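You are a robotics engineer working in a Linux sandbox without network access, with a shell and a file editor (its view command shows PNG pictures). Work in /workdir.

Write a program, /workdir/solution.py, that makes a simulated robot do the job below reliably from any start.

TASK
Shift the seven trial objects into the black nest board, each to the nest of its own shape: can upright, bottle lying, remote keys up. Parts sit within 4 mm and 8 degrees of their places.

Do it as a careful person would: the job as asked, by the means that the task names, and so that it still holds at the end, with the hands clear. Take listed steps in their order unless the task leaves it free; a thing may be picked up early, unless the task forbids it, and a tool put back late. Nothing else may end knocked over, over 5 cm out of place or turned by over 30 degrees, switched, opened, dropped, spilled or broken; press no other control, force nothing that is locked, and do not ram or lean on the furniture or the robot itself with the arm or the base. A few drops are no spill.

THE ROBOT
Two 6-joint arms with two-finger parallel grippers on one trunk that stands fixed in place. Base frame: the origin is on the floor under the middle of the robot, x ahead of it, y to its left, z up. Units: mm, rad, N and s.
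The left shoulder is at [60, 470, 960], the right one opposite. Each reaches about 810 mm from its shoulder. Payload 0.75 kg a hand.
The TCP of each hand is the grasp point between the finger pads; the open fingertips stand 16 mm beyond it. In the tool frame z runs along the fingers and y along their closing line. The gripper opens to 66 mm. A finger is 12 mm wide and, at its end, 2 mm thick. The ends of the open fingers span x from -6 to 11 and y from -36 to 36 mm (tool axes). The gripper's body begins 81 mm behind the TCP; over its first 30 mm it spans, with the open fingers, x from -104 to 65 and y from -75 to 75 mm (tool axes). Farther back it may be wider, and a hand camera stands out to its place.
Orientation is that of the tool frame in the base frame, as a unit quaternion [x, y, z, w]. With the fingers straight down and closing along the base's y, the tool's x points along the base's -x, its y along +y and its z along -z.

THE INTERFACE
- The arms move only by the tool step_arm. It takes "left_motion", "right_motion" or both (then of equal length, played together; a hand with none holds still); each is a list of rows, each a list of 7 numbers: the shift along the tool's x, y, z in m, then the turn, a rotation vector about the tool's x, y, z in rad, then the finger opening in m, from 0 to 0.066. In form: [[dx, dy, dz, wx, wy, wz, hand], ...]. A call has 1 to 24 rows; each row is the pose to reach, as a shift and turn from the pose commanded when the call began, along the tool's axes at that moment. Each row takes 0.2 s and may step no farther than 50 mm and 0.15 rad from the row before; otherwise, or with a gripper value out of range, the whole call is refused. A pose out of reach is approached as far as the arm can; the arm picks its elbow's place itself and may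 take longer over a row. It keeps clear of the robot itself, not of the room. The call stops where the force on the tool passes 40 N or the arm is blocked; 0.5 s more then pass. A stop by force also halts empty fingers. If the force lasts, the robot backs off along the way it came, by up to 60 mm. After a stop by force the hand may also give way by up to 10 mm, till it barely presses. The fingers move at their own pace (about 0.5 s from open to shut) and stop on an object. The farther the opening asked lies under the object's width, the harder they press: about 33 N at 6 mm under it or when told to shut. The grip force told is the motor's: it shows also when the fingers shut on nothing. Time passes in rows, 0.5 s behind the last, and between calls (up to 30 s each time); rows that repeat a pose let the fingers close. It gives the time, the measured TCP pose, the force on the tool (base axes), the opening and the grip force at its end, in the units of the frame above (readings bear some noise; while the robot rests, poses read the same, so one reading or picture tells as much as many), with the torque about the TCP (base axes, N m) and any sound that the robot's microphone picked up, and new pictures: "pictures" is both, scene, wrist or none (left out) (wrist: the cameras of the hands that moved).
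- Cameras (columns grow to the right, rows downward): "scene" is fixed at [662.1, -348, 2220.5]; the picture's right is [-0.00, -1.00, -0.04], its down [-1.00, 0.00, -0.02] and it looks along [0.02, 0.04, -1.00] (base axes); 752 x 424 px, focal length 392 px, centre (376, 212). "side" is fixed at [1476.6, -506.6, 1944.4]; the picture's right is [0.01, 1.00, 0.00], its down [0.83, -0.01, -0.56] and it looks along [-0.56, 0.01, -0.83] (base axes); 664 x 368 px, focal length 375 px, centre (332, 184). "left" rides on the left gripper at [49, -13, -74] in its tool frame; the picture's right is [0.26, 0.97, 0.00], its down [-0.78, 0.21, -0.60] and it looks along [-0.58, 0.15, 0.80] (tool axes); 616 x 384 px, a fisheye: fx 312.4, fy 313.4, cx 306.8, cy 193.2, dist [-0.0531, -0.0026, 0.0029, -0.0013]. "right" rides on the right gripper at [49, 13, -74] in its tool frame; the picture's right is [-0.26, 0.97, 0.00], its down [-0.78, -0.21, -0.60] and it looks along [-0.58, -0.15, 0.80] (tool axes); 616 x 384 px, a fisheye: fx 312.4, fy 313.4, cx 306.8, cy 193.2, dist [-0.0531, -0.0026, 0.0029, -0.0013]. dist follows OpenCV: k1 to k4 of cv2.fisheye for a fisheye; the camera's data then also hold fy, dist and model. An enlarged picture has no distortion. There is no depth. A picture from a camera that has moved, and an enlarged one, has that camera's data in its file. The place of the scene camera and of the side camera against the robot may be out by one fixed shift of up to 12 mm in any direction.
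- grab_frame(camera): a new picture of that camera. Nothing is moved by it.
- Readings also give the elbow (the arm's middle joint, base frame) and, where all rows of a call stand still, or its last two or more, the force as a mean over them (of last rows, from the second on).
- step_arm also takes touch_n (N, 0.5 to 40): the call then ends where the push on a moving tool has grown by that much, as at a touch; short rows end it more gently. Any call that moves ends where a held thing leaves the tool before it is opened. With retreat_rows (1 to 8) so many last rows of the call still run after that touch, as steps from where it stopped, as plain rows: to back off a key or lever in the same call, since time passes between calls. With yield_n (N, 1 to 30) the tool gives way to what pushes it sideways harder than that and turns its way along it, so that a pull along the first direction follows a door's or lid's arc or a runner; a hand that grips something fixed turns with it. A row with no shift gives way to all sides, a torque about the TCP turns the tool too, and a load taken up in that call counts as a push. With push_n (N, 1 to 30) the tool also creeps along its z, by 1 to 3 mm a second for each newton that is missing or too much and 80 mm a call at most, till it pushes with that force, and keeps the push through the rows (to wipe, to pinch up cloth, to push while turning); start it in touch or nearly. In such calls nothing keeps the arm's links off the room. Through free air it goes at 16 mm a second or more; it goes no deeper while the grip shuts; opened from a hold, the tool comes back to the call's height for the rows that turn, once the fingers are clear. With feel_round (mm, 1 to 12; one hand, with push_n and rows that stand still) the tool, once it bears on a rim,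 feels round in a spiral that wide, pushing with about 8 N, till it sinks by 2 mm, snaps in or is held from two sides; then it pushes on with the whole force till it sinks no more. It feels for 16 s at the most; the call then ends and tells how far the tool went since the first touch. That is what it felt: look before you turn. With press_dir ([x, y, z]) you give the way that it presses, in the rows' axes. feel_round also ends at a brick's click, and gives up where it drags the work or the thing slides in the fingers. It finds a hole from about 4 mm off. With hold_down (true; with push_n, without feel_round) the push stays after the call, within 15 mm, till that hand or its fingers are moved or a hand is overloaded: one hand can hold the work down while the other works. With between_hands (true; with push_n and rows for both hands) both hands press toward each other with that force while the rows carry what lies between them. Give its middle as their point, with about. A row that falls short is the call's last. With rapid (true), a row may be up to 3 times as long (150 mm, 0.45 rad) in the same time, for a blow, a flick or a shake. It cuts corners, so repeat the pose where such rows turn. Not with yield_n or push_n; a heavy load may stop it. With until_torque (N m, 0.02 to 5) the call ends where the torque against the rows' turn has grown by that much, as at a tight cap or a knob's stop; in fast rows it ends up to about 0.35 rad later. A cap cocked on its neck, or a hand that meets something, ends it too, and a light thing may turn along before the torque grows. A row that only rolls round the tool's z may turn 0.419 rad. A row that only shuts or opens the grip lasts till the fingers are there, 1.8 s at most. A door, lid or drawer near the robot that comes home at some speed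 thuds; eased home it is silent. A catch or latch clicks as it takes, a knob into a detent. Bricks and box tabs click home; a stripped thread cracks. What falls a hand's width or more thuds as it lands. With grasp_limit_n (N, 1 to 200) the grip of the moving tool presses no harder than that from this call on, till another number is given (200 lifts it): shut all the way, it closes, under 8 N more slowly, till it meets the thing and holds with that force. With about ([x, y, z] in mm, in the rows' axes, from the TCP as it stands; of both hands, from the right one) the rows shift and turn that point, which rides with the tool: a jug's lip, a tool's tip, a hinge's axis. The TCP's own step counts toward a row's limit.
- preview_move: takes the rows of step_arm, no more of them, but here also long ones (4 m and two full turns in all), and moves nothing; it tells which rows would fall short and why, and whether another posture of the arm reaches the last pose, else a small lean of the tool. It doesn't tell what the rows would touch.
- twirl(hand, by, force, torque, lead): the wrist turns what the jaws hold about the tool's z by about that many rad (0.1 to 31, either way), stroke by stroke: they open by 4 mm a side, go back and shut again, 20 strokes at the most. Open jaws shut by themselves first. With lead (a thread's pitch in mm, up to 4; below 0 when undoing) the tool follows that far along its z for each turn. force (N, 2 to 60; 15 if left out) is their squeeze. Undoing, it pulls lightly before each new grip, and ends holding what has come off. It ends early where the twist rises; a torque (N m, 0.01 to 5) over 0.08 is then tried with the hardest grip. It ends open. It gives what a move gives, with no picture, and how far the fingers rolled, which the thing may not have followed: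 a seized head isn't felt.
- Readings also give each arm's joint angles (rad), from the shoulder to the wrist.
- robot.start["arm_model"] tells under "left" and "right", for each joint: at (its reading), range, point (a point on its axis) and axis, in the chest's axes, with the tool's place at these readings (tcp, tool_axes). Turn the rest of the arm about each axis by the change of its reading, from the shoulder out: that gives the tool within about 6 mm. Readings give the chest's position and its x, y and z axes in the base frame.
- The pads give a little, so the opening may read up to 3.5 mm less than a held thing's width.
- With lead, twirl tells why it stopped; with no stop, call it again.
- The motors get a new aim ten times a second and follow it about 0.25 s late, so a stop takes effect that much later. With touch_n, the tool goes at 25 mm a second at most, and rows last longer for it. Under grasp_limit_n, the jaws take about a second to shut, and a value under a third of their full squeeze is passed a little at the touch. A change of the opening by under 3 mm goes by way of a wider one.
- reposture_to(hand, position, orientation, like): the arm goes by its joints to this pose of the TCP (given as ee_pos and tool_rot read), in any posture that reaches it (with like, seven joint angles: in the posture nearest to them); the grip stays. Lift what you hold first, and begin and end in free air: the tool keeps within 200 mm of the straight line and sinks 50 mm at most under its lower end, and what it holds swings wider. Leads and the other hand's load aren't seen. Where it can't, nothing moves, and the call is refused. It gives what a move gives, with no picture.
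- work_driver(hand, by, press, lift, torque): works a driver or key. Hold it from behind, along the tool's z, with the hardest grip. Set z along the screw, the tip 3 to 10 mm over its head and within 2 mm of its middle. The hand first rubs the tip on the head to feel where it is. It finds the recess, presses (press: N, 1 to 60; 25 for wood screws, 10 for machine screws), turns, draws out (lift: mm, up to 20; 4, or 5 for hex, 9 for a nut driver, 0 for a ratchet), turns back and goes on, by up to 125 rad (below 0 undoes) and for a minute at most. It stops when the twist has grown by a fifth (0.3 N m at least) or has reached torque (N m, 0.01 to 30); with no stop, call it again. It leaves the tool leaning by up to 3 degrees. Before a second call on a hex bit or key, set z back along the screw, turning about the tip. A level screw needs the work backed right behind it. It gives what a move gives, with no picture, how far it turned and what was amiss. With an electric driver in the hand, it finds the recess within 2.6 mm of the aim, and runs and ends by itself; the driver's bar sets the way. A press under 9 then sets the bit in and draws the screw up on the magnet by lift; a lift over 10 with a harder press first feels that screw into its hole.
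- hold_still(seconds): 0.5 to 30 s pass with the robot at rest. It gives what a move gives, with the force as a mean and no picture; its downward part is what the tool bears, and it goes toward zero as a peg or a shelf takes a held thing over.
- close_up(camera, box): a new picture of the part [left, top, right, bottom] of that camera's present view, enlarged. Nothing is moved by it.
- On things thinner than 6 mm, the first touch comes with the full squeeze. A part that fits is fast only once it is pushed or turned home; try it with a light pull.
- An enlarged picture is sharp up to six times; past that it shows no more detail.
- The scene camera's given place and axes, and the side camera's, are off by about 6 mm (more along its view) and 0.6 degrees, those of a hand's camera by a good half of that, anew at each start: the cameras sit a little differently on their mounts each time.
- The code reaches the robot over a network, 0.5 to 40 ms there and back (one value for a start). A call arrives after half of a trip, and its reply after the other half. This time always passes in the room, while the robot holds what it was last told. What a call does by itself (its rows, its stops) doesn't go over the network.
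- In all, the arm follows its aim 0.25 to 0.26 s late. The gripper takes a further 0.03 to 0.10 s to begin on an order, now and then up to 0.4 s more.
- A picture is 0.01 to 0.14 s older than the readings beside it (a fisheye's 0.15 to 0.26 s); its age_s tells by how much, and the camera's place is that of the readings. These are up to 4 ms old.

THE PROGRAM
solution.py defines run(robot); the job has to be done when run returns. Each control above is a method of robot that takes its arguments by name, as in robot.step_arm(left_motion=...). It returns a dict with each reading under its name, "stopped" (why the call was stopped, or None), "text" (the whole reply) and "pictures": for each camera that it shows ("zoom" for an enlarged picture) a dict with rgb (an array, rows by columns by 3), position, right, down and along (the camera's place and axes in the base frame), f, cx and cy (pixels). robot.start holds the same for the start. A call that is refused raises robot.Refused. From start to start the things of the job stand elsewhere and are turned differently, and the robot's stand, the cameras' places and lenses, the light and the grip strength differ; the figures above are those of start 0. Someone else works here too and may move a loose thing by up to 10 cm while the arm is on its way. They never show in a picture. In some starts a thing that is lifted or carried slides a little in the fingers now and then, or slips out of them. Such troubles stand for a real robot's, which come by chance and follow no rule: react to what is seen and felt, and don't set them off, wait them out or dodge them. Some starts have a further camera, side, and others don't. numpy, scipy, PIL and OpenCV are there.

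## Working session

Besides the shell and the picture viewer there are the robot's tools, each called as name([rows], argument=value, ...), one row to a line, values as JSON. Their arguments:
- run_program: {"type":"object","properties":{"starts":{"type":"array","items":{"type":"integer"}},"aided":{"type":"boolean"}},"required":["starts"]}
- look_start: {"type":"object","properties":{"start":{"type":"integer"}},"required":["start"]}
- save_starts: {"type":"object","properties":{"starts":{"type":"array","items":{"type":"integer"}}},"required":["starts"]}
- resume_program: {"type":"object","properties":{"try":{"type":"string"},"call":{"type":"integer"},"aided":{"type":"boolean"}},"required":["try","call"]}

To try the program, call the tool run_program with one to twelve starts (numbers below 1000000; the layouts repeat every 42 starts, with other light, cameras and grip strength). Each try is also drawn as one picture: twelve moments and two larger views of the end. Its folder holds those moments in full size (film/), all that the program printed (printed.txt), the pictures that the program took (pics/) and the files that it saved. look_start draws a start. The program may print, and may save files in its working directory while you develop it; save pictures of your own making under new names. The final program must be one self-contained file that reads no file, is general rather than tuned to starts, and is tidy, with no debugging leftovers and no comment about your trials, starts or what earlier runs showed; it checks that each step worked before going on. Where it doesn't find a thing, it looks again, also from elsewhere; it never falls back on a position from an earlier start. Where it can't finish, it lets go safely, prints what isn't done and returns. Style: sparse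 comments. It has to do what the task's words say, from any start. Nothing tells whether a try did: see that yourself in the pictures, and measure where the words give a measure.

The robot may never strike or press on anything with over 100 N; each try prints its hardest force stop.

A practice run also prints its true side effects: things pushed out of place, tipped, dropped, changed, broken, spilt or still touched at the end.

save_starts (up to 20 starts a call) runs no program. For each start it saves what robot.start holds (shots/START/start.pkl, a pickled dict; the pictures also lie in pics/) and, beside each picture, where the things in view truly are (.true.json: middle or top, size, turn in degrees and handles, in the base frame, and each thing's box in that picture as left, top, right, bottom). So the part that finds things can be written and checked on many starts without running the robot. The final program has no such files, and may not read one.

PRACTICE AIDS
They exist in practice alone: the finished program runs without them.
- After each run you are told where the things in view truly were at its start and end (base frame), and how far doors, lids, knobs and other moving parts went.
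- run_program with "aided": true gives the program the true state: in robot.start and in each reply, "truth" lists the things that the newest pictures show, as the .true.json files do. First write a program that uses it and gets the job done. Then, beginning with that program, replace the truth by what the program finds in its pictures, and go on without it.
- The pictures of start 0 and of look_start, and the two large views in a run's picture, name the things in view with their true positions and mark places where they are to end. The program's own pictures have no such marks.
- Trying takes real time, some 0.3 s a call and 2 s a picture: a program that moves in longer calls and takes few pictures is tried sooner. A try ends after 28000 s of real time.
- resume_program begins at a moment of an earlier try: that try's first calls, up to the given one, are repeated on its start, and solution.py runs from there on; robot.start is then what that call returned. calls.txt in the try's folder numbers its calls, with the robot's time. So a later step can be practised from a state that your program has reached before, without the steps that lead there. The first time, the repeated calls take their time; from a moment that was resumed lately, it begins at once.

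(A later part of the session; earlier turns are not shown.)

View /workdir/runs/018_start48/film.png

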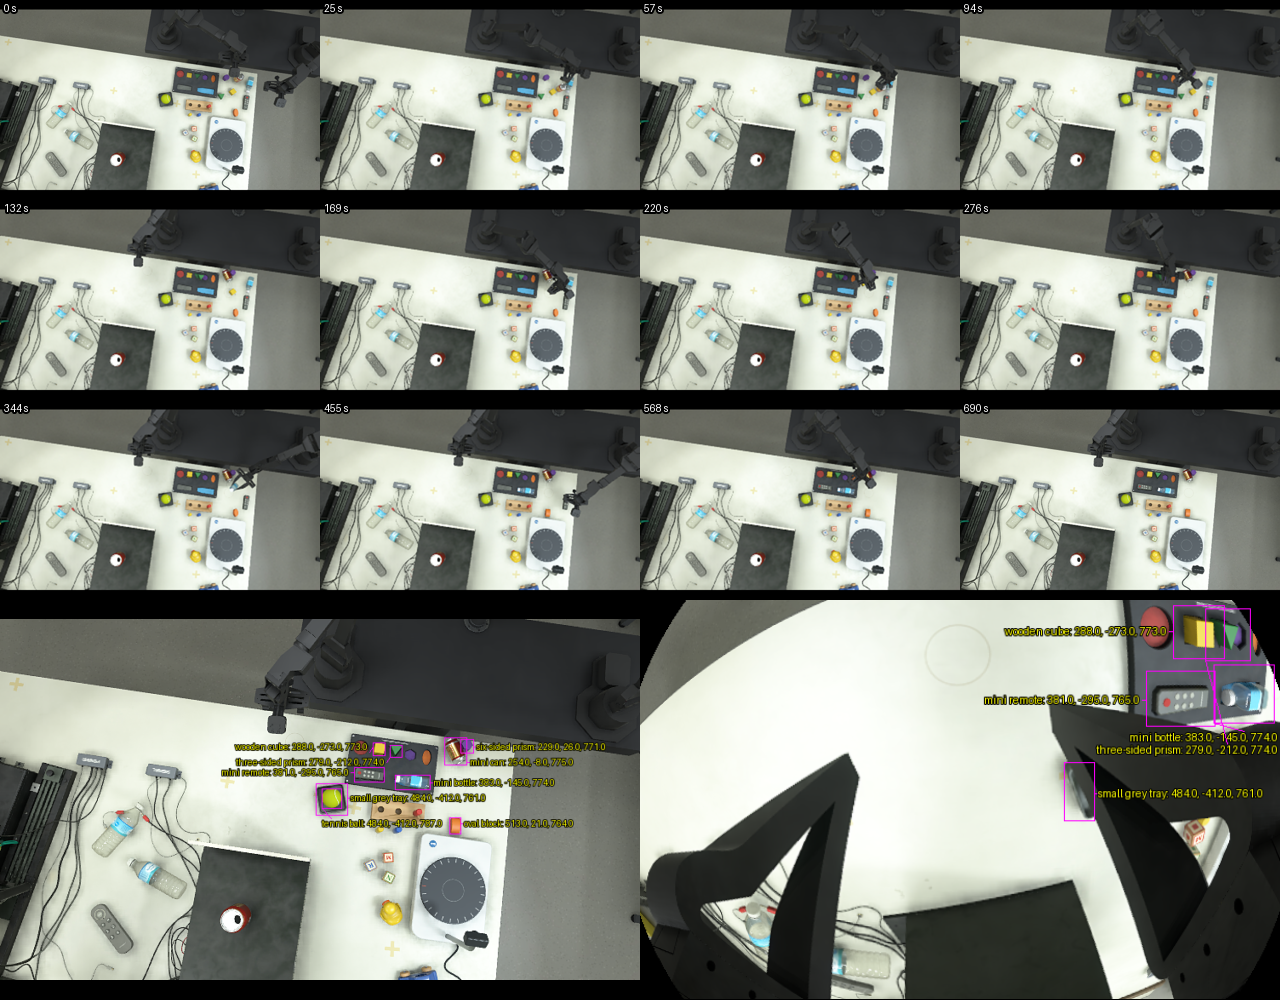

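```bash
cd /workdir && ls && wc -l src/* && cat build.py && cat src/a_geometry.py src/b_vision.py src/c_shapes.py
```

```text
arm_err.py
arm_err2.py
arm_obs.pkl
ba2.py
ba_board.py
ba_finger.py
ba_obj.py
ba_obj2.py
ba_objs.pkl
ba_views.pkl
board_params.pkl
build.py
can_far.py
can_lid.py
can_prof.py
can_ring.py
can_top.py
can_try.py
can_v.py
collect1.py
crop.py
dev.py
devlog.py
e1.py
e2.py
edit.py
ev.py
held.pkl
jl.py
kin.py
lag1.py
lag2.py
layouts.pkl
mkheld.py
mkset.py
mont.py
mounts.pkl
mountset.pkl
mshow.py
n.sh
pics
plan_all.txt
plan_b.txt
r_held.py
r_states.py
rect.py
replay.py
runs
set.pkl
shots
show.py
show_obj.py
side_obj.py
solution.py
src
src_015
src_017
start0
survey.py
t1.py
t2.py
t3.py
t4.py
t5.py
t6.py
t_find.py
t_held.py
t_plan.py
tr.py
tune_obj.py
v
x_drop.py
x_prec.py
  133 src/a_geometry.py
  193 src/b_vision.py
  206 src/c_shapes.py
  235 src/d_arm.py
  192 src/e_find.py
  181 src/f_plan.py
  233 src/g_table.py
  260 src/h_job.py
 1633 total
import sys, glob, re
files=sorted(glob.glob('/workdir/src/[a-z]_*.py'))
extra=[a for a in sys.argv[1:] if a.endswith('.py')]
parts=[re.sub(r'^from [a-z]_\w+ import \*\n','',open(f).read(),flags=re.M).rstrip('\n') for f in files+extra]
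s='\n\n\n'.join(parts)+'\n'
if 'clean' in sys.argv: s=re.sub(r'^ *note\(.*\n','',s,flags=re.M)
else: s+='\n\n'+open('/workdir/devlog.py').read()
open('/workdir/solution.py','w').write(s); compile(s,'solution.py','exec'); print(len(s.splitlines()),'lines')
"""Moves the seven trial objects into their nests in the black board.

Units are mm and rad. Poses are 4x4 matrices in the base frame.
"""
import copy
import functools
import itertools

import cv2
import numpy as np
from scipy.spatial import ConvexHull
from scipy.spatial.transform import Rotation

# ---------------------------------------------------------------- geometry

X, Y, Z = np.eye(3)
DEG = np.pi / 180


def spin(vector):
    return cv2.Rodrigues(np.array(vector, float))[0]


def turn_of(rot):
    return Rotation.from_matrix(rot).as_rotvec()


def rot_y(a):
    c, s = np.cos(a), np.sin(a)
    return np.array([[c, 0, s], [0, 1, 0], [-s, 0, c]])


def rot_z(a):
    c, s = np.cos(a), np.sin(a)
    return np.array([[c, -s, 0], [s, c, 0], [0, 0, 1]])


def frame(pos=(0, 0, 0), rot=np.eye(3)):
    pose = np.eye(4)
    pose[:3, :3], pose[:3, 3] = rot, pos
    return pose


def inverse(pose):
    return frame(-pose[:3, :3].T @ pose[:3, 3], pose[:3, :3].T)


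def place(pose, points):
    return np.asarray(points, float) @ pose[:3, :3].T + pose[:3, 3]


def shifted(pose, shift):
    return frame(pose[:3, 3] + shift, pose[:3, :3])


def twisted(pose, twist):
    return frame(pose[:3, 3] + twist[:3], spin(twist[3:]) @ pose[:3, :3])


def twist_to(start, end):
    return np.r_[end[:3, 3] - start[:3, 3], turn_of(end[:3, :3] @ start[:3, :3].T)]


def norm(v):
    return np.linalg.norm(v, axis=-1)


def angle(a, b):
    return np.arccos(np.clip(a @ b / (norm(a) * norm(b)), -1, 1))


def spread(*sigmas):
    return np.diag(np.square(np.array(sigmas, float)))


def ring(n, rx, ry=None, phase=0.0):
    a = phase + np.arange(n) * 2 * np.pi / n
    return np.c_[rx * np.cos(a), (ry or rx) * np.sin(a)]


def mirrored(half):
    """Counter-clockwise outline from its y > 0 half, listed from +x to -x."""
    half = np.array(half, float)
    return np.r_[half, half[::-1] * [1, -1]]


def at_height(outline, *heights):
    return np.vstack([np.c_[outline, np.full(len(outline), z)] for z in heights])


def outward(outline):
    side = np.roll(outline, -1, 0) - outline
    return side[:, ::-1] * [1, -1] / norm(side)[:, None]


def grown(outline, by):
    after = outward(outline)
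    before = np.roll(after, 1, 0)
    return outline + by * (after + before) / (1 + (after * before).sum(1))[:, None]


def beyond(outline, points):
    """How far 2D points lie outside a convex counter-clockwise outline."""
    normals = outward(outline)
    return (points @ normals.T - (normals * outline).sum(1)).max(-1)


class Solid:
    """A convex body."""

    def __init__(self, corners):
        self.corners = np.array(corners, float)
        self.planes = np.unique(ConvexHull(self.corners).equations.round(4), axis=0)

    def gap(self, pose, points):
        local = (points - pose[:3, 3]) @ pose[:3, :3]
        return (local @ self.planes[:, :3].T + self.planes[:, 3]).max(-1)

    def crossing(self, starts, ways, margin=0.0):
        """Where lines enter and leave the body, in lengths of their directions."""
        height = starts @ self.planes[:, :3].T + self.planes[:, 3] - margin
        rate = ways @ self.planes[:, :3].T + 1e-9
        t = -height / rate
        return np.where(rate < 0, t, -np.inf).max(-1), np.where(rate > 0, t, np.inf).min(-1)

    def hides(self, pose, eye, points, margin):
        enter, leave = self.crossing(place(inverse(pose), eye), (points - eye) @ pose[:3, :3], margin)
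        return np.maximum(enter, 0) < np.minimum(leave, 1)

    def span(self, points, way):
        """The body's width along a direction, over the lines through some points."""
        enter, leave = self.crossing(points, way)
        return max(0, leave[enter < leave].max(initial=-np.inf) - enter[enter < leave].min(initial=np.inf))
from a_geometry import *
# ---------------------------------------------------------------- pictures

RED, ORANGE, YELLOW, GREEN, CYAN, PURPLE, DARK, BRIGHT, ANY = range(9)
HUES = {RED: (2, 15), ORANGE: (22, 13), YELLOW: (46, 17), GREEN: (136, 45), CYAN: (200, 28), PURPLE: (261, 35)}


def tints(rgb):
    """For each pixel, how much it is of each colour, and how dark or bright."""
    hsv = cv2.cvtColor(rgb.reshape(1, -1, 3), cv2.COLOR_RGB2HSV)[0]
    vivid = np.clip((hsv[:, 1] * hsv[:, 2] / (hsv[:, 2] + 0.06) - 0.12) / 0.17, 0, 1)
    layers = [vivid * np.clip((width - abs((hsv[:, 0] - hue + 180) % 360 - 180)) / (0.4 * width), 0, 1)
              for hue, width in HUES.values()]
    light = np.log(rgb.reshape(-1, 3).mean(1) + 0.08)
    return np.stack(layers + [-light, light], -1).reshape(rgb.shape[:-1] + (8,))


class View:
    """An undistorted picture, white-balanced on the table, with the camera's pose and what rides in front of it."""

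    def __init__(self, picture, pose, screens=()):
        rgb = picture['rgb'].astype(np.float32) / 255
        some = rgb[::5, ::5].reshape(-1, 3)
        pale = some[(some.min(1) > 0.72 * some.max(1)) & (some.max(1) > 0.5) & (some.max(1) < 0.98)]
        if len(pale) > 200:
            rgb /= np.median(pale / pale.mean(1, keepdims=True), 0)
        self.rgb = cv2.GaussianBlur(rgb, (0, 0), 0.7)
        self.f, self.middle = picture['f'], np.array([picture['cx'], picture['cy']]) - 0.5
        self.size = np.array(rgb.shape[1::-1])
        self.pose = self.prior = pose
        self.screens, self.backdrop = screens, None
        self._layers = None

    def moved(self, pose, screens):
        view = copy.copy(self)
        view.pose = view.prior = pose
        view.screens, view.backdrop = screens, None
        return view

    @property
    def eye(self):
        return self.pose[:3, 3]

    @property
    def layers(self):
        if self._layers is None:
            self._layers = tints(self.rgb)
        return self._layers

    def project(self, points):
        local = (points - self.eye) @ self.pose[:3, :3]
        return self.middle + self.f * local[..., :2] / np.maximum(local[..., 2:], 1.0)

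    def ground(self, pixels, z):
        rays = np.c_[(pixels - self.middle) / self.f, np.ones(len(pixels))] @ self.pose[:3, :3].T
        return self.eye + rays * ((z - self.eye[2]) / np.minimum(rays[:, 2], -1e-3))[:, None]

    def shows(self, pixels, margin=3):
        return ((pixels > margin) & (pixels < self.size - 1 - margin)).all(-1)

    def read(self, pixels):
        grid = pixels.reshape(len(pixels), -1, 2).astype(np.float32)
        return cv2.remap(self.rgb, grid, None, cv2.INTER_LINEAR, borderMode=cv2.BORDER_REPLICATE)

    def tint(self, points, kind):
        flat = self.project(points)
        return tints(self.read(flat))[:, 0, kind] * self.shows(flat)

    def blobs(self, colour, z):
        """Middles and areas of the patches of a colour, taken to lie at height z."""
        mask = cv2.morphologyEx((self.layers[..., colour] > 0.5).astype(np.uint8), cv2.MORPH_OPEN, np.ones((2, 2)))
        _, _, stats, middles = cv2.connectedComponentsWithStats(mask)
        points = self.ground(middles[1:], z)
        depth = (points - self.eye) @ self.pose[:3, 2]
        return points, stats[1:, 4] * (depth / self.f) ** 2 * depth / (self.eye[2] - z)

    def outline(self, corners, kind, step=6):
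        """Points round the silhouette of a convex shape: place, outward normal in the picture, kind."""
        if ((corners - self.eye) @ self.pose[:3, 2]).min() < 8:
            return np.zeros((0, 6))
        flat = self.project(corners)
        order = cv2.convexHull(flat.astype(np.float32), returnPoints=False)[:, 0]
        side = np.roll(flat[order], -1, 0) - flat[order]
        length = norm(side) + 1e-9
        ends = np.cumsum(length)
        count = int(np.clip(ends[-1] / step, min(32, ends[-1] / 2 + 4), 400))
        along = (np.arange(count) + 0.5) * ends[-1] / count
        k = np.searchsorted(ends, along)
        back = ((ends[k] - along) / length[k])[:, None]
        points = back * corners[order[k]] + (1 - back) * corners[np.roll(order, -1)[k]]
        return np.c_[points, side[k, ::-1] * [1, -1] / length[k, None], np.full(count, kind)]

    def within(self, corners, points, margin=0.0):
        hull = cv2.convexHull(self.project(corners).astype(np.float32))[:, 0].astype(float)
        return beyond(hull, self.project(points)) < -margin if len(hull) > 2 else np.zeros(len(points), bool)

    def edges(self, samples, reach):
        """For each outline point, the offset in pixels to the nearest fitting edge, and whether there is one."""
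        pitch = max(1.0, reach / 14)
        half = int(np.ceil(reach / pitch)) + 3
        t = np.arange(-half, half + 1) * pitch
        normal, kind = samples[:, 3:5], samples[:, 5].astype(int)
        line = self.project(samples[:, :3])[:, None] + t[:, None] * normal[:, None]
        aside = (normal[:, ::-1] * [1.5, -1.5])[:, None]
        rgb = (self.read(line) + self.read(line + aside) + self.read(line - aside)) / 3
        level = np.take_along_axis(tints(rgb), np.minimum(kind, BRIGHT)[:, None, None], 2)[..., 0]
        inside, outside = (level[:, 1:-5] + level[:, 2:-4]) / 2, (level[:, 4:-2] + level[:, 5:-1]) / 2
        slope = norm(rgb[:, 2:] - rgb[:, :-2])
        contrast = (slope / (norm(rgb[:, 1:-1]) + 0.15))[:, 2:-2] / 0.07
        coloured = np.maximum((inside - outside) / 0.3, np.minimum(contrast * (0.6 + 0.4 * inside), 1.05 + 0.25 * inside))
        step = np.select([kind[:, None] < DARK, kind[:, None] < ANY], [coloured, (inside - outside) / 0.13], contrast)
        step = step * self.shows(line[:, 3:-3])
        best = (np.sqrt(np.maximum(step, 0)) * np.exp(-0.7 * (t[3:-3] / reach) ** 2)).argmax(1)
        rows = np.arange(len(best))
        found = step[rows, best] > 1
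        best = best + 1 + np.stack([slope[rows, best + k] for k in (1, 2, 3)]).argmax(0)
        a, b, c = (slope[rows, best + k] for k in (-1, 0, 1))
        return t[best + 1] + pitch * np.clip((c - a) / np.maximum(4 * b - 2 * a - 2 * c, 1e-6), -0.5, 0.5), found


def camera_pose(picture):
    axes = np.column_stack([picture[k] for k in ('right', 'down', 'along')])
    return frame(picture['position'], spin(turn_of(axes)))


class Item:
    """A shape to be fitted to a picture: where it is expected, and how surely (None: fixed)."""

    def __init__(self, shape, pose, doubt=None):
        self.shape, self.prior, self.pose, self.doubt = shape, pose, pose, doubt
        self.seen, self.match, self.merit, self.error = 0, 0.0, 0.0, doubt


def in_sight(view, points, item, others):
    """Which of an item's points lie in the picture and behind nothing else."""
    clear = view.shows(view.project(points))
    screens = [(solid, view.pose @ pose) for solid, pose in view.screens]
    for solid, pose in screens + [(m.shape.solid, m.pose) for m in others if m is not item and m.shape.solid]:
        clear[clear] = ~solid.hides(pose, view.eye, points[clear], 2.5)
    return clear


def visible(view, item, others):
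    samples = item.shape.samples(view, item.pose)
    return samples[in_sight(view, samples[:, :3], item, others)]


def fit(view, items, reaches, doubt=None, others=()):
    """Moves the items, and the camera if it is in doubt, till their outlines lie on the picture's edges.

    Returns the covariance left in the camera's pose.
    """
    camera = Item(None, view.prior, doubt)
    camera.pose = view.pose
    free = [m for m in [camera] + items if m.doubt is not None]
    slot = {id(m): slice(6 * k, 6 * k + 6) for k, m in enumerate(free)}
    prior = np.zeros((6 * len(free),) * 2)
    for m in free:
        prior[slot[id(m)], slot[id(m)]] = np.linalg.inv(m.doubt)
    for reach in reaches:
        rows, offsets, counts = [np.zeros((0, len(prior)))], [np.zeros(0)], []
        for item in items:
            samples = visible(view, item, [*items, *others])
            item.seen = len(samples)
            if item.seen:
                offset, found = view.edges(samples, reach)
                points, normal = samples[found, :3], samples[found, 3:5]
                local = (points - view.eye) @ view.pose[:3, :3]
                pull = np.c_[normal, -(normal * local[:, :2]).sum(1) / local[:, 2]] * view.f / local[:, 2:]
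                pull = pull @ view.pose[:3, :3].T
                jac = np.zeros((len(points), len(prior)))
                for m, sign in ((camera, -1), (item, 1)):
                    if m.doubt is not None:
                        jac[:, slot[id(m)]] = sign * np.c_[pull, np.cross(points - m.pose[:3, 3], pull)]
                rows.append(jac)
                offsets.append(offset[found])
            counts.append(len(offsets[-1]) if item.seen else 0)
        jac, offset = np.vstack(rows), np.concatenate(offsets)
        drift = np.concatenate([twist_to(m.pose, m.prior) for m in free] + [[]])
        change, noise = np.zeros(len(prior)), max(1.5, reach / 5)
        for scale in (reach, reach / 2, reach / 4, reach / 5):
            weight = 1 / (1 + ((offset - jac @ change) / max(scale, 1.2)) ** 2) ** 2 / noise ** 2
            info = prior + jac.T @ (jac * weight[:, None])
            change = np.linalg.solve(info, prior @ drift + jac.T @ (weight * offset))
        for m in free:
            m.pose = twisted(m.pose, change[slot[id(m)]])
        view.pose = camera.pose
    error = np.linalg.inv(info)
    for m in free:
        m.error = error[slot[id(m)], slot[id(m)]]
    for item, left in zip(items, np.split(offset - jac @ change, np.cumsum(counts))):
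        item.match = (abs(left) < 0.6 * reaches[-1]).sum() / max(item.seen, 1)
    return camera.error
from b_vision import *
# ---------------------------------------------------------------- shapes

TABLE = 750.0
BOARD_TOP, NEST_FLOOR = 16.0, 6.0


def line_points(loop, outs, normals, others, kind, step=2.5):
    """Points along a closed 3D loop: place, tangent, outward way, the two faces' normals, kind."""
    rows = []
    for a, b, out, n, m in zip(loop, np.roll(loop, -1, 0), *np.broadcast_arrays(outs, normals, others, loop)[:3]):
        count = max(1, round(norm(b - a) / step))
        rows += [np.r_[a + (b - a) * (k + 0.5) / count, (b - a) / norm(b - a), out, n, m, kind] for k in range(count)]
    return np.array(rows)


def disc(x, y, z, radius, kind):
    outline = ring(12, radius)
    return line_points(at_height(outline + [x, y], z), at_height(outward(outline), 0), Z, Z, kind)


def hoop(radius, z, out, slope, kind):
    """A circle round the z axis on a face whose normal rises by slope; its edge faces up or down the face."""
    outline = ring(40, radius)
    radial = at_height(outward(outline), 0)
    normal = np.cos(slope) * radial + np.sin(slope) * Z
    return line_points(at_height(outline, z), out * (np.cos(slope) * Z - np.sin(slope) * radial), normal, normal, kind)


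def section(x, half, corner):
    """A rounded square across the x axis."""
    arcs = ring(24, corner, phase=np.pi / 24)
    return np.c_[np.full(24, x), arcs + np.sign(arcs) * (half - corner)]


def bevelled(outline, low, high, bevel):
    return np.r_[at_height(outline, low + bevel, high - bevel), at_height(grown(outline, -bevel), low, high)]


def turns_about(axis, count):
    return [spin(axis * 2 * np.pi * k / count) for k in range(count)]


class Shape:
    """A trial object.

    parts: convex bodies seen by their silhouettes; lines: edges on its faces; mark: its colour, points that show
    it and the largest area of it; turns: rotations that leave it the same; rests: other ways it can lie; holds:
    closing axis, middle and cost of each way to grip it; depths: how far down the fingertips go; fair: the share
    of its edges that a picture must bear out.
    """

    def __init__(self, name, parts, lines, mark, turns, rests, holds, depths=(22, 14), fair=0.72):
        self.name, self.parts, self.lines = name, parts, np.vstack(lines)
        self.colour, self.core, self.area = mark
        self.solidly = name != 'can'
        self.turns = np.array([frame(rot=turn) for turn in turns])
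        self.rests, self.holds, self.depths, self.fair = [np.eye(3)] + rests, holds, depths, fair
        self.solid = Solid(np.vstack([corners for corners, _ in parts]))
        self.corners = self.solid.corners

    @functools.lru_cache(None)
    def attitudes(self, tilt):
        """All different ways to lie, level or tilted by so much."""
        step = 5 / norm(self.corners).max()
        leans = [spin(rot_z(a * np.pi / 2) @ X * tilt) for a in range(4 if tilt else 1)]
        found = np.zeros((0, 3, 3))
        for rest, lean, a in itertools.product(self.rests, leans, np.arange(0, 2 * np.pi, step)):
            rot = rot_z(a) @ lean @ rest
            if np.einsum('aij,bij->ab', found, rot @ self.turns[:, :3, :3]).max(initial=0) < 1 + 2 * np.cos(0.6 * step):
                found = np.concatenate([found, [rot]])
        return found

    def uprightness(self, pose):
        """For each of its turns, the cosine of the tilt that a pose then has."""
        return self.turns[:, 2, :3] @ pose[2, :3]

    def resting(self, point, rot):
        return frame(point - Z * (self.corners @ rot[2]).min(), rot)

    def samples(self, view, pose):
        parts = [(place(pose, corners), kind) for corners, kind in self.parts]
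        found = []
        for corners, kind in parts:
            rim = view.outline(corners, kind)
            for other, _ in parts:
                if other is not corners and len(rim):
                    rim = rim[~view.within(other, rim[:, :3], -1)]
            if view.backdrop is not None and len(rim):
                rim = rim[~view.within(view.backdrop, rim[:, :3], -4)]
            found.append(rim)
        lines = self.lines[::int(np.clip(1.7 * norm(pose[:3, 3] - view.eye) / view.f, 1, 3))]
        points = place(pose, lines[:, :3])
        tangent, out, first, second = (lines[:, k:k + 3] @ pose[:3, :3].T for k in (3, 6, 9, 12))
        sight = (view.eye - points) / norm(view.eye - points)[:, None]
        facing = np.minimum((first * sight).sum(1), (second * sight).sum(1)) > 0.15
        flat = view.project(points)
        normal = (view.project(points + tangent) - flat)[:, ::-1] * [1, -1]
        facing &= norm(normal) > 0.2
        normal *= (np.sign((normal * (view.project(points + out) - flat)).sum(1)) / (norm(normal) + 1e-9))[:, None]
        return np.vstack(found + [np.c_[points, normal, lines[:, 15]][facing]])


def across(degrees, middle=(0, 0, 0), cost=0.0):
    return [(rot_z(a * DEG) @ X, rot_z(a * DEG) @ middle, cost) for a in degrees]


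def block(name, colour, outline, height, turns, holds):
    sides = at_height(outward(outline), 0)
    lines = [line_points(at_height(grown(outline, -0.35), z * (height - 0.7) / 2), sides, sides, z * Z, ANY)
             for z in (1, -1)]
    if len(outline) < 8:
        for corner, a, b in zip(outline, sides, np.roll(sides, 1, 0)):
            lines.append(line_points(at_height(corner[None], 2 - height / 2, height / 2 - 2), a - b, a, b, ANY, 5.0))
    widest = sides[np.argmin((sides[:, :2] * outline).sum(1))]
    core = 0.6 * at_height(outline, -height / 2, height / 2)
    turns = [turn @ flip for turn in turns for flip in turns_about(X, 2)]
    return Shape(name, [(bevelled(outline, -height / 2, height / 2, 0.7), colour)], lines, (colour, core, 6000),
                 turns, [spin(np.cross(widest, -Z) * np.pi / 2)], holds + [(Z, 0 * Z, 0.5)])


def can():
    profile = [(23, -44), (24.7, -36.5), (24.7, 29.3), (21.7, 38.1), (20.9, 43)]
    body = np.vstack([at_height(ring(32, radius), z) for radius, z in profile])
    lines = [hoop(19.8, 43.8, -1, np.pi / 2, DARK), hoop(18.35, 40.8, -1, 2.5, DARK), hoop(21.7, 38.1, 1, 0.4, RED),
             hoop(24.7, 29.8, -1, 0.2, RED), hoop(24.7, 23.8, 1, 0, ANY), hoop(24.7, -28.3, -1, 0, RED)]
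    return Shape('can', [(body, ANY)], lines, (RED, 30 * Z[None], 6000), turns_about(Z, 24), [rot_y(np.pi / 2)],
                 across(range(0, 180, 15)), (38,), 0.56)


def bottle():
    waist = section(0, 17.7, 6.2)
    body = np.vstack([section(-57.5, 15.3, 5.3), waist - 55.5 * X, waist + 16.4 * X, section(43, 7.9, 7.9)])
    cap = np.vstack([section(x, 11.4, 11.4) for x in (44.7, 57.3)])
    sides = np.c_[np.zeros(24), outward(waist[:, 1:])]
    label = [line_points(waist + x * X, np.sign(x) * X, sides, sides, ANY) for x in (-29, 8.2)]
    core = np.vstack([section(x, 8, 8)[::6] for x in (-13, -3)])
    holds = [(axis, x * X, cost) for axis in (Y, Z) for x, cost in ((-8, 0), (6, 0.5), (-24, 0.5))]
    return Shape('bottle', [(body, ANY), (cap, ANY)], label, (CYAN, core, 9000), turns_about(X, 4), [], holds, fair=0.68)


def remote():
    keys = [disc(x, y, 10, 4, BRIGHT) for x in (15.5, 1.5, -12.5) for y in (-7, 7)] + [disc(33.8, 0, 10, 6, RED)]
    holds = [(Y, x * X, cost) for x, cost in ((2, 0), (18, 0.5), (-14, 0.5))]
    return Shape('remote', [(bevelled(REMOTE, -9.5, 8.3, 1.2), ANY)], keys, (RED, np.array([(33.8, 0, 10)]), 250),
                 [np.eye(3)], [], holds, (22,))


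SQUARE, TRIANGLE, HEXAGON, OVAL = ring(4, 24.04, phase=np.pi / 4), ring(3, 23.55), ring(6, 20), ring(16, 27, 14)
BOTTLE, REMOTE = mirrored([(57.5, 12), (25.5, 18), (-57.5, 18)]), mirrored([(50, 12), (44, 18), (-50, 14)])
CUBE_TURNS = [turn @ roll for turn in turns_about(Z, 4) for roll in turns_about(np.ones(3) / 3 ** 0.5, 3)]
SHAPES = [
    block('cube', YELLOW, SQUARE, 34, CUBE_TURNS, across((0, 90))),
    block('three-sided prism', GREEN, TRIANGLE, 36, turns_about(Z, 3),
          across((0, 120, 240), 5.9 * X) + across((90, 210, 330), 10.5 * Y, 4)),
    block('six-sided prism', PURPLE, HEXAGON, 42, turns_about(Z, 6),
          across((30, 90, 150)) + across((0, 60, 120), cost=2)),
    block('oval block', ORANGE, OVAL, 30, turns_about(Z, 2), across((90,)) + across((0,), cost=3)),
    remote(), bottle(), can()]


class Board:
    """The nest board; its origin is on the table under its middle, its long side along y."""

    nests = {
        'can': (ring(32, 25), frame([-44, -116, NEST_FLOOR]), RED),
        'cube': (SQUARE, frame([-44, -52, NEST_FLOOR]), YELLOW),
        'three-sided prism': (TRIANGLE, frame([-49.9, 4, NEST_FLOOR]), GREEN),
        'six-sided prism': (HEXAGON, frame([-44, 60, NEST_FLOOR]), PURPLE),
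        'oval block': (OVAL, frame([-44, 118, NEST_FLOOR]), ORANGE),
        'bottle': (BOTTLE, frame([50, 75, NEST_FLOOR], rot_z(-np.pi / 2)), CYAN),
        'remote': (REMOTE, frame([50, -75, NEST_FLOOR], rot_z(-np.pi / 2)), BRIGHT),
    }
    corners = at_height(np.vstack([ring(16, 5) + [x, y] for x in (-85, 85) for y in (-150, 150)]), 0, BOARD_TOP)
    solid, fair = Solid(corners), 0.55

    def __init__(self, only=None):
        nests = [self.nests[name] for name in only or self.nests]
        self.loops = [([place(pose, at_height(grown(outline, by), z)) for by, z in ((1, 0), (1, 7.8), (2.7, 9.9))], colour)
                      for outline, pose, colour in nests]
        screws = [(at_height(ring(12, 3.3) + [x, y], 16.4), BRIGHT) for x in (-82, 82) for y in (-147, 147)]
        self.plain = [] if only else screws + [(self.corners, DARK)]

    def sunk(self, points):
        """How deep any of some points, given in the board's frame, lies in the board or the table."""
        flat = points[:, :2]
        hollow = np.min([beyond(outline, place(inverse(pose), points)[:, :2]) for outline, pose, _ in self.nests.values()], 0) < 5
        over = (abs(flat) < self.corners.max(0)[:2] - 4).all(1)
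        return (over * np.where(hollow, NEST_FLOOR, BOARD_TOP) - points[:, 2]).max()

    def samples(self, view, pose):
        found = [np.zeros((0, 6))] + [view.outline(place(pose, corners), kind) for corners, kind in self.plain]
        for loops, colour in self.loops:
            loops = [place(pose, loop) for loop in loops]
            for loop in loops:
                rim = view.outline(loop, colour)
                if len(rim):
                    others = [view.within(other, rim[:, :3]) for other in loops if other is not loop]
                    found.append(rim[others[0] & others[1]])
            if len(rim):
                rim = rim[~view.within(loops[1], rim[:, :3], -3.5)]
                found.append(np.c_[rim[:, :5], np.full(len(rim), DARK)])
        return np.vstack(found)


BOARD = Board()
```

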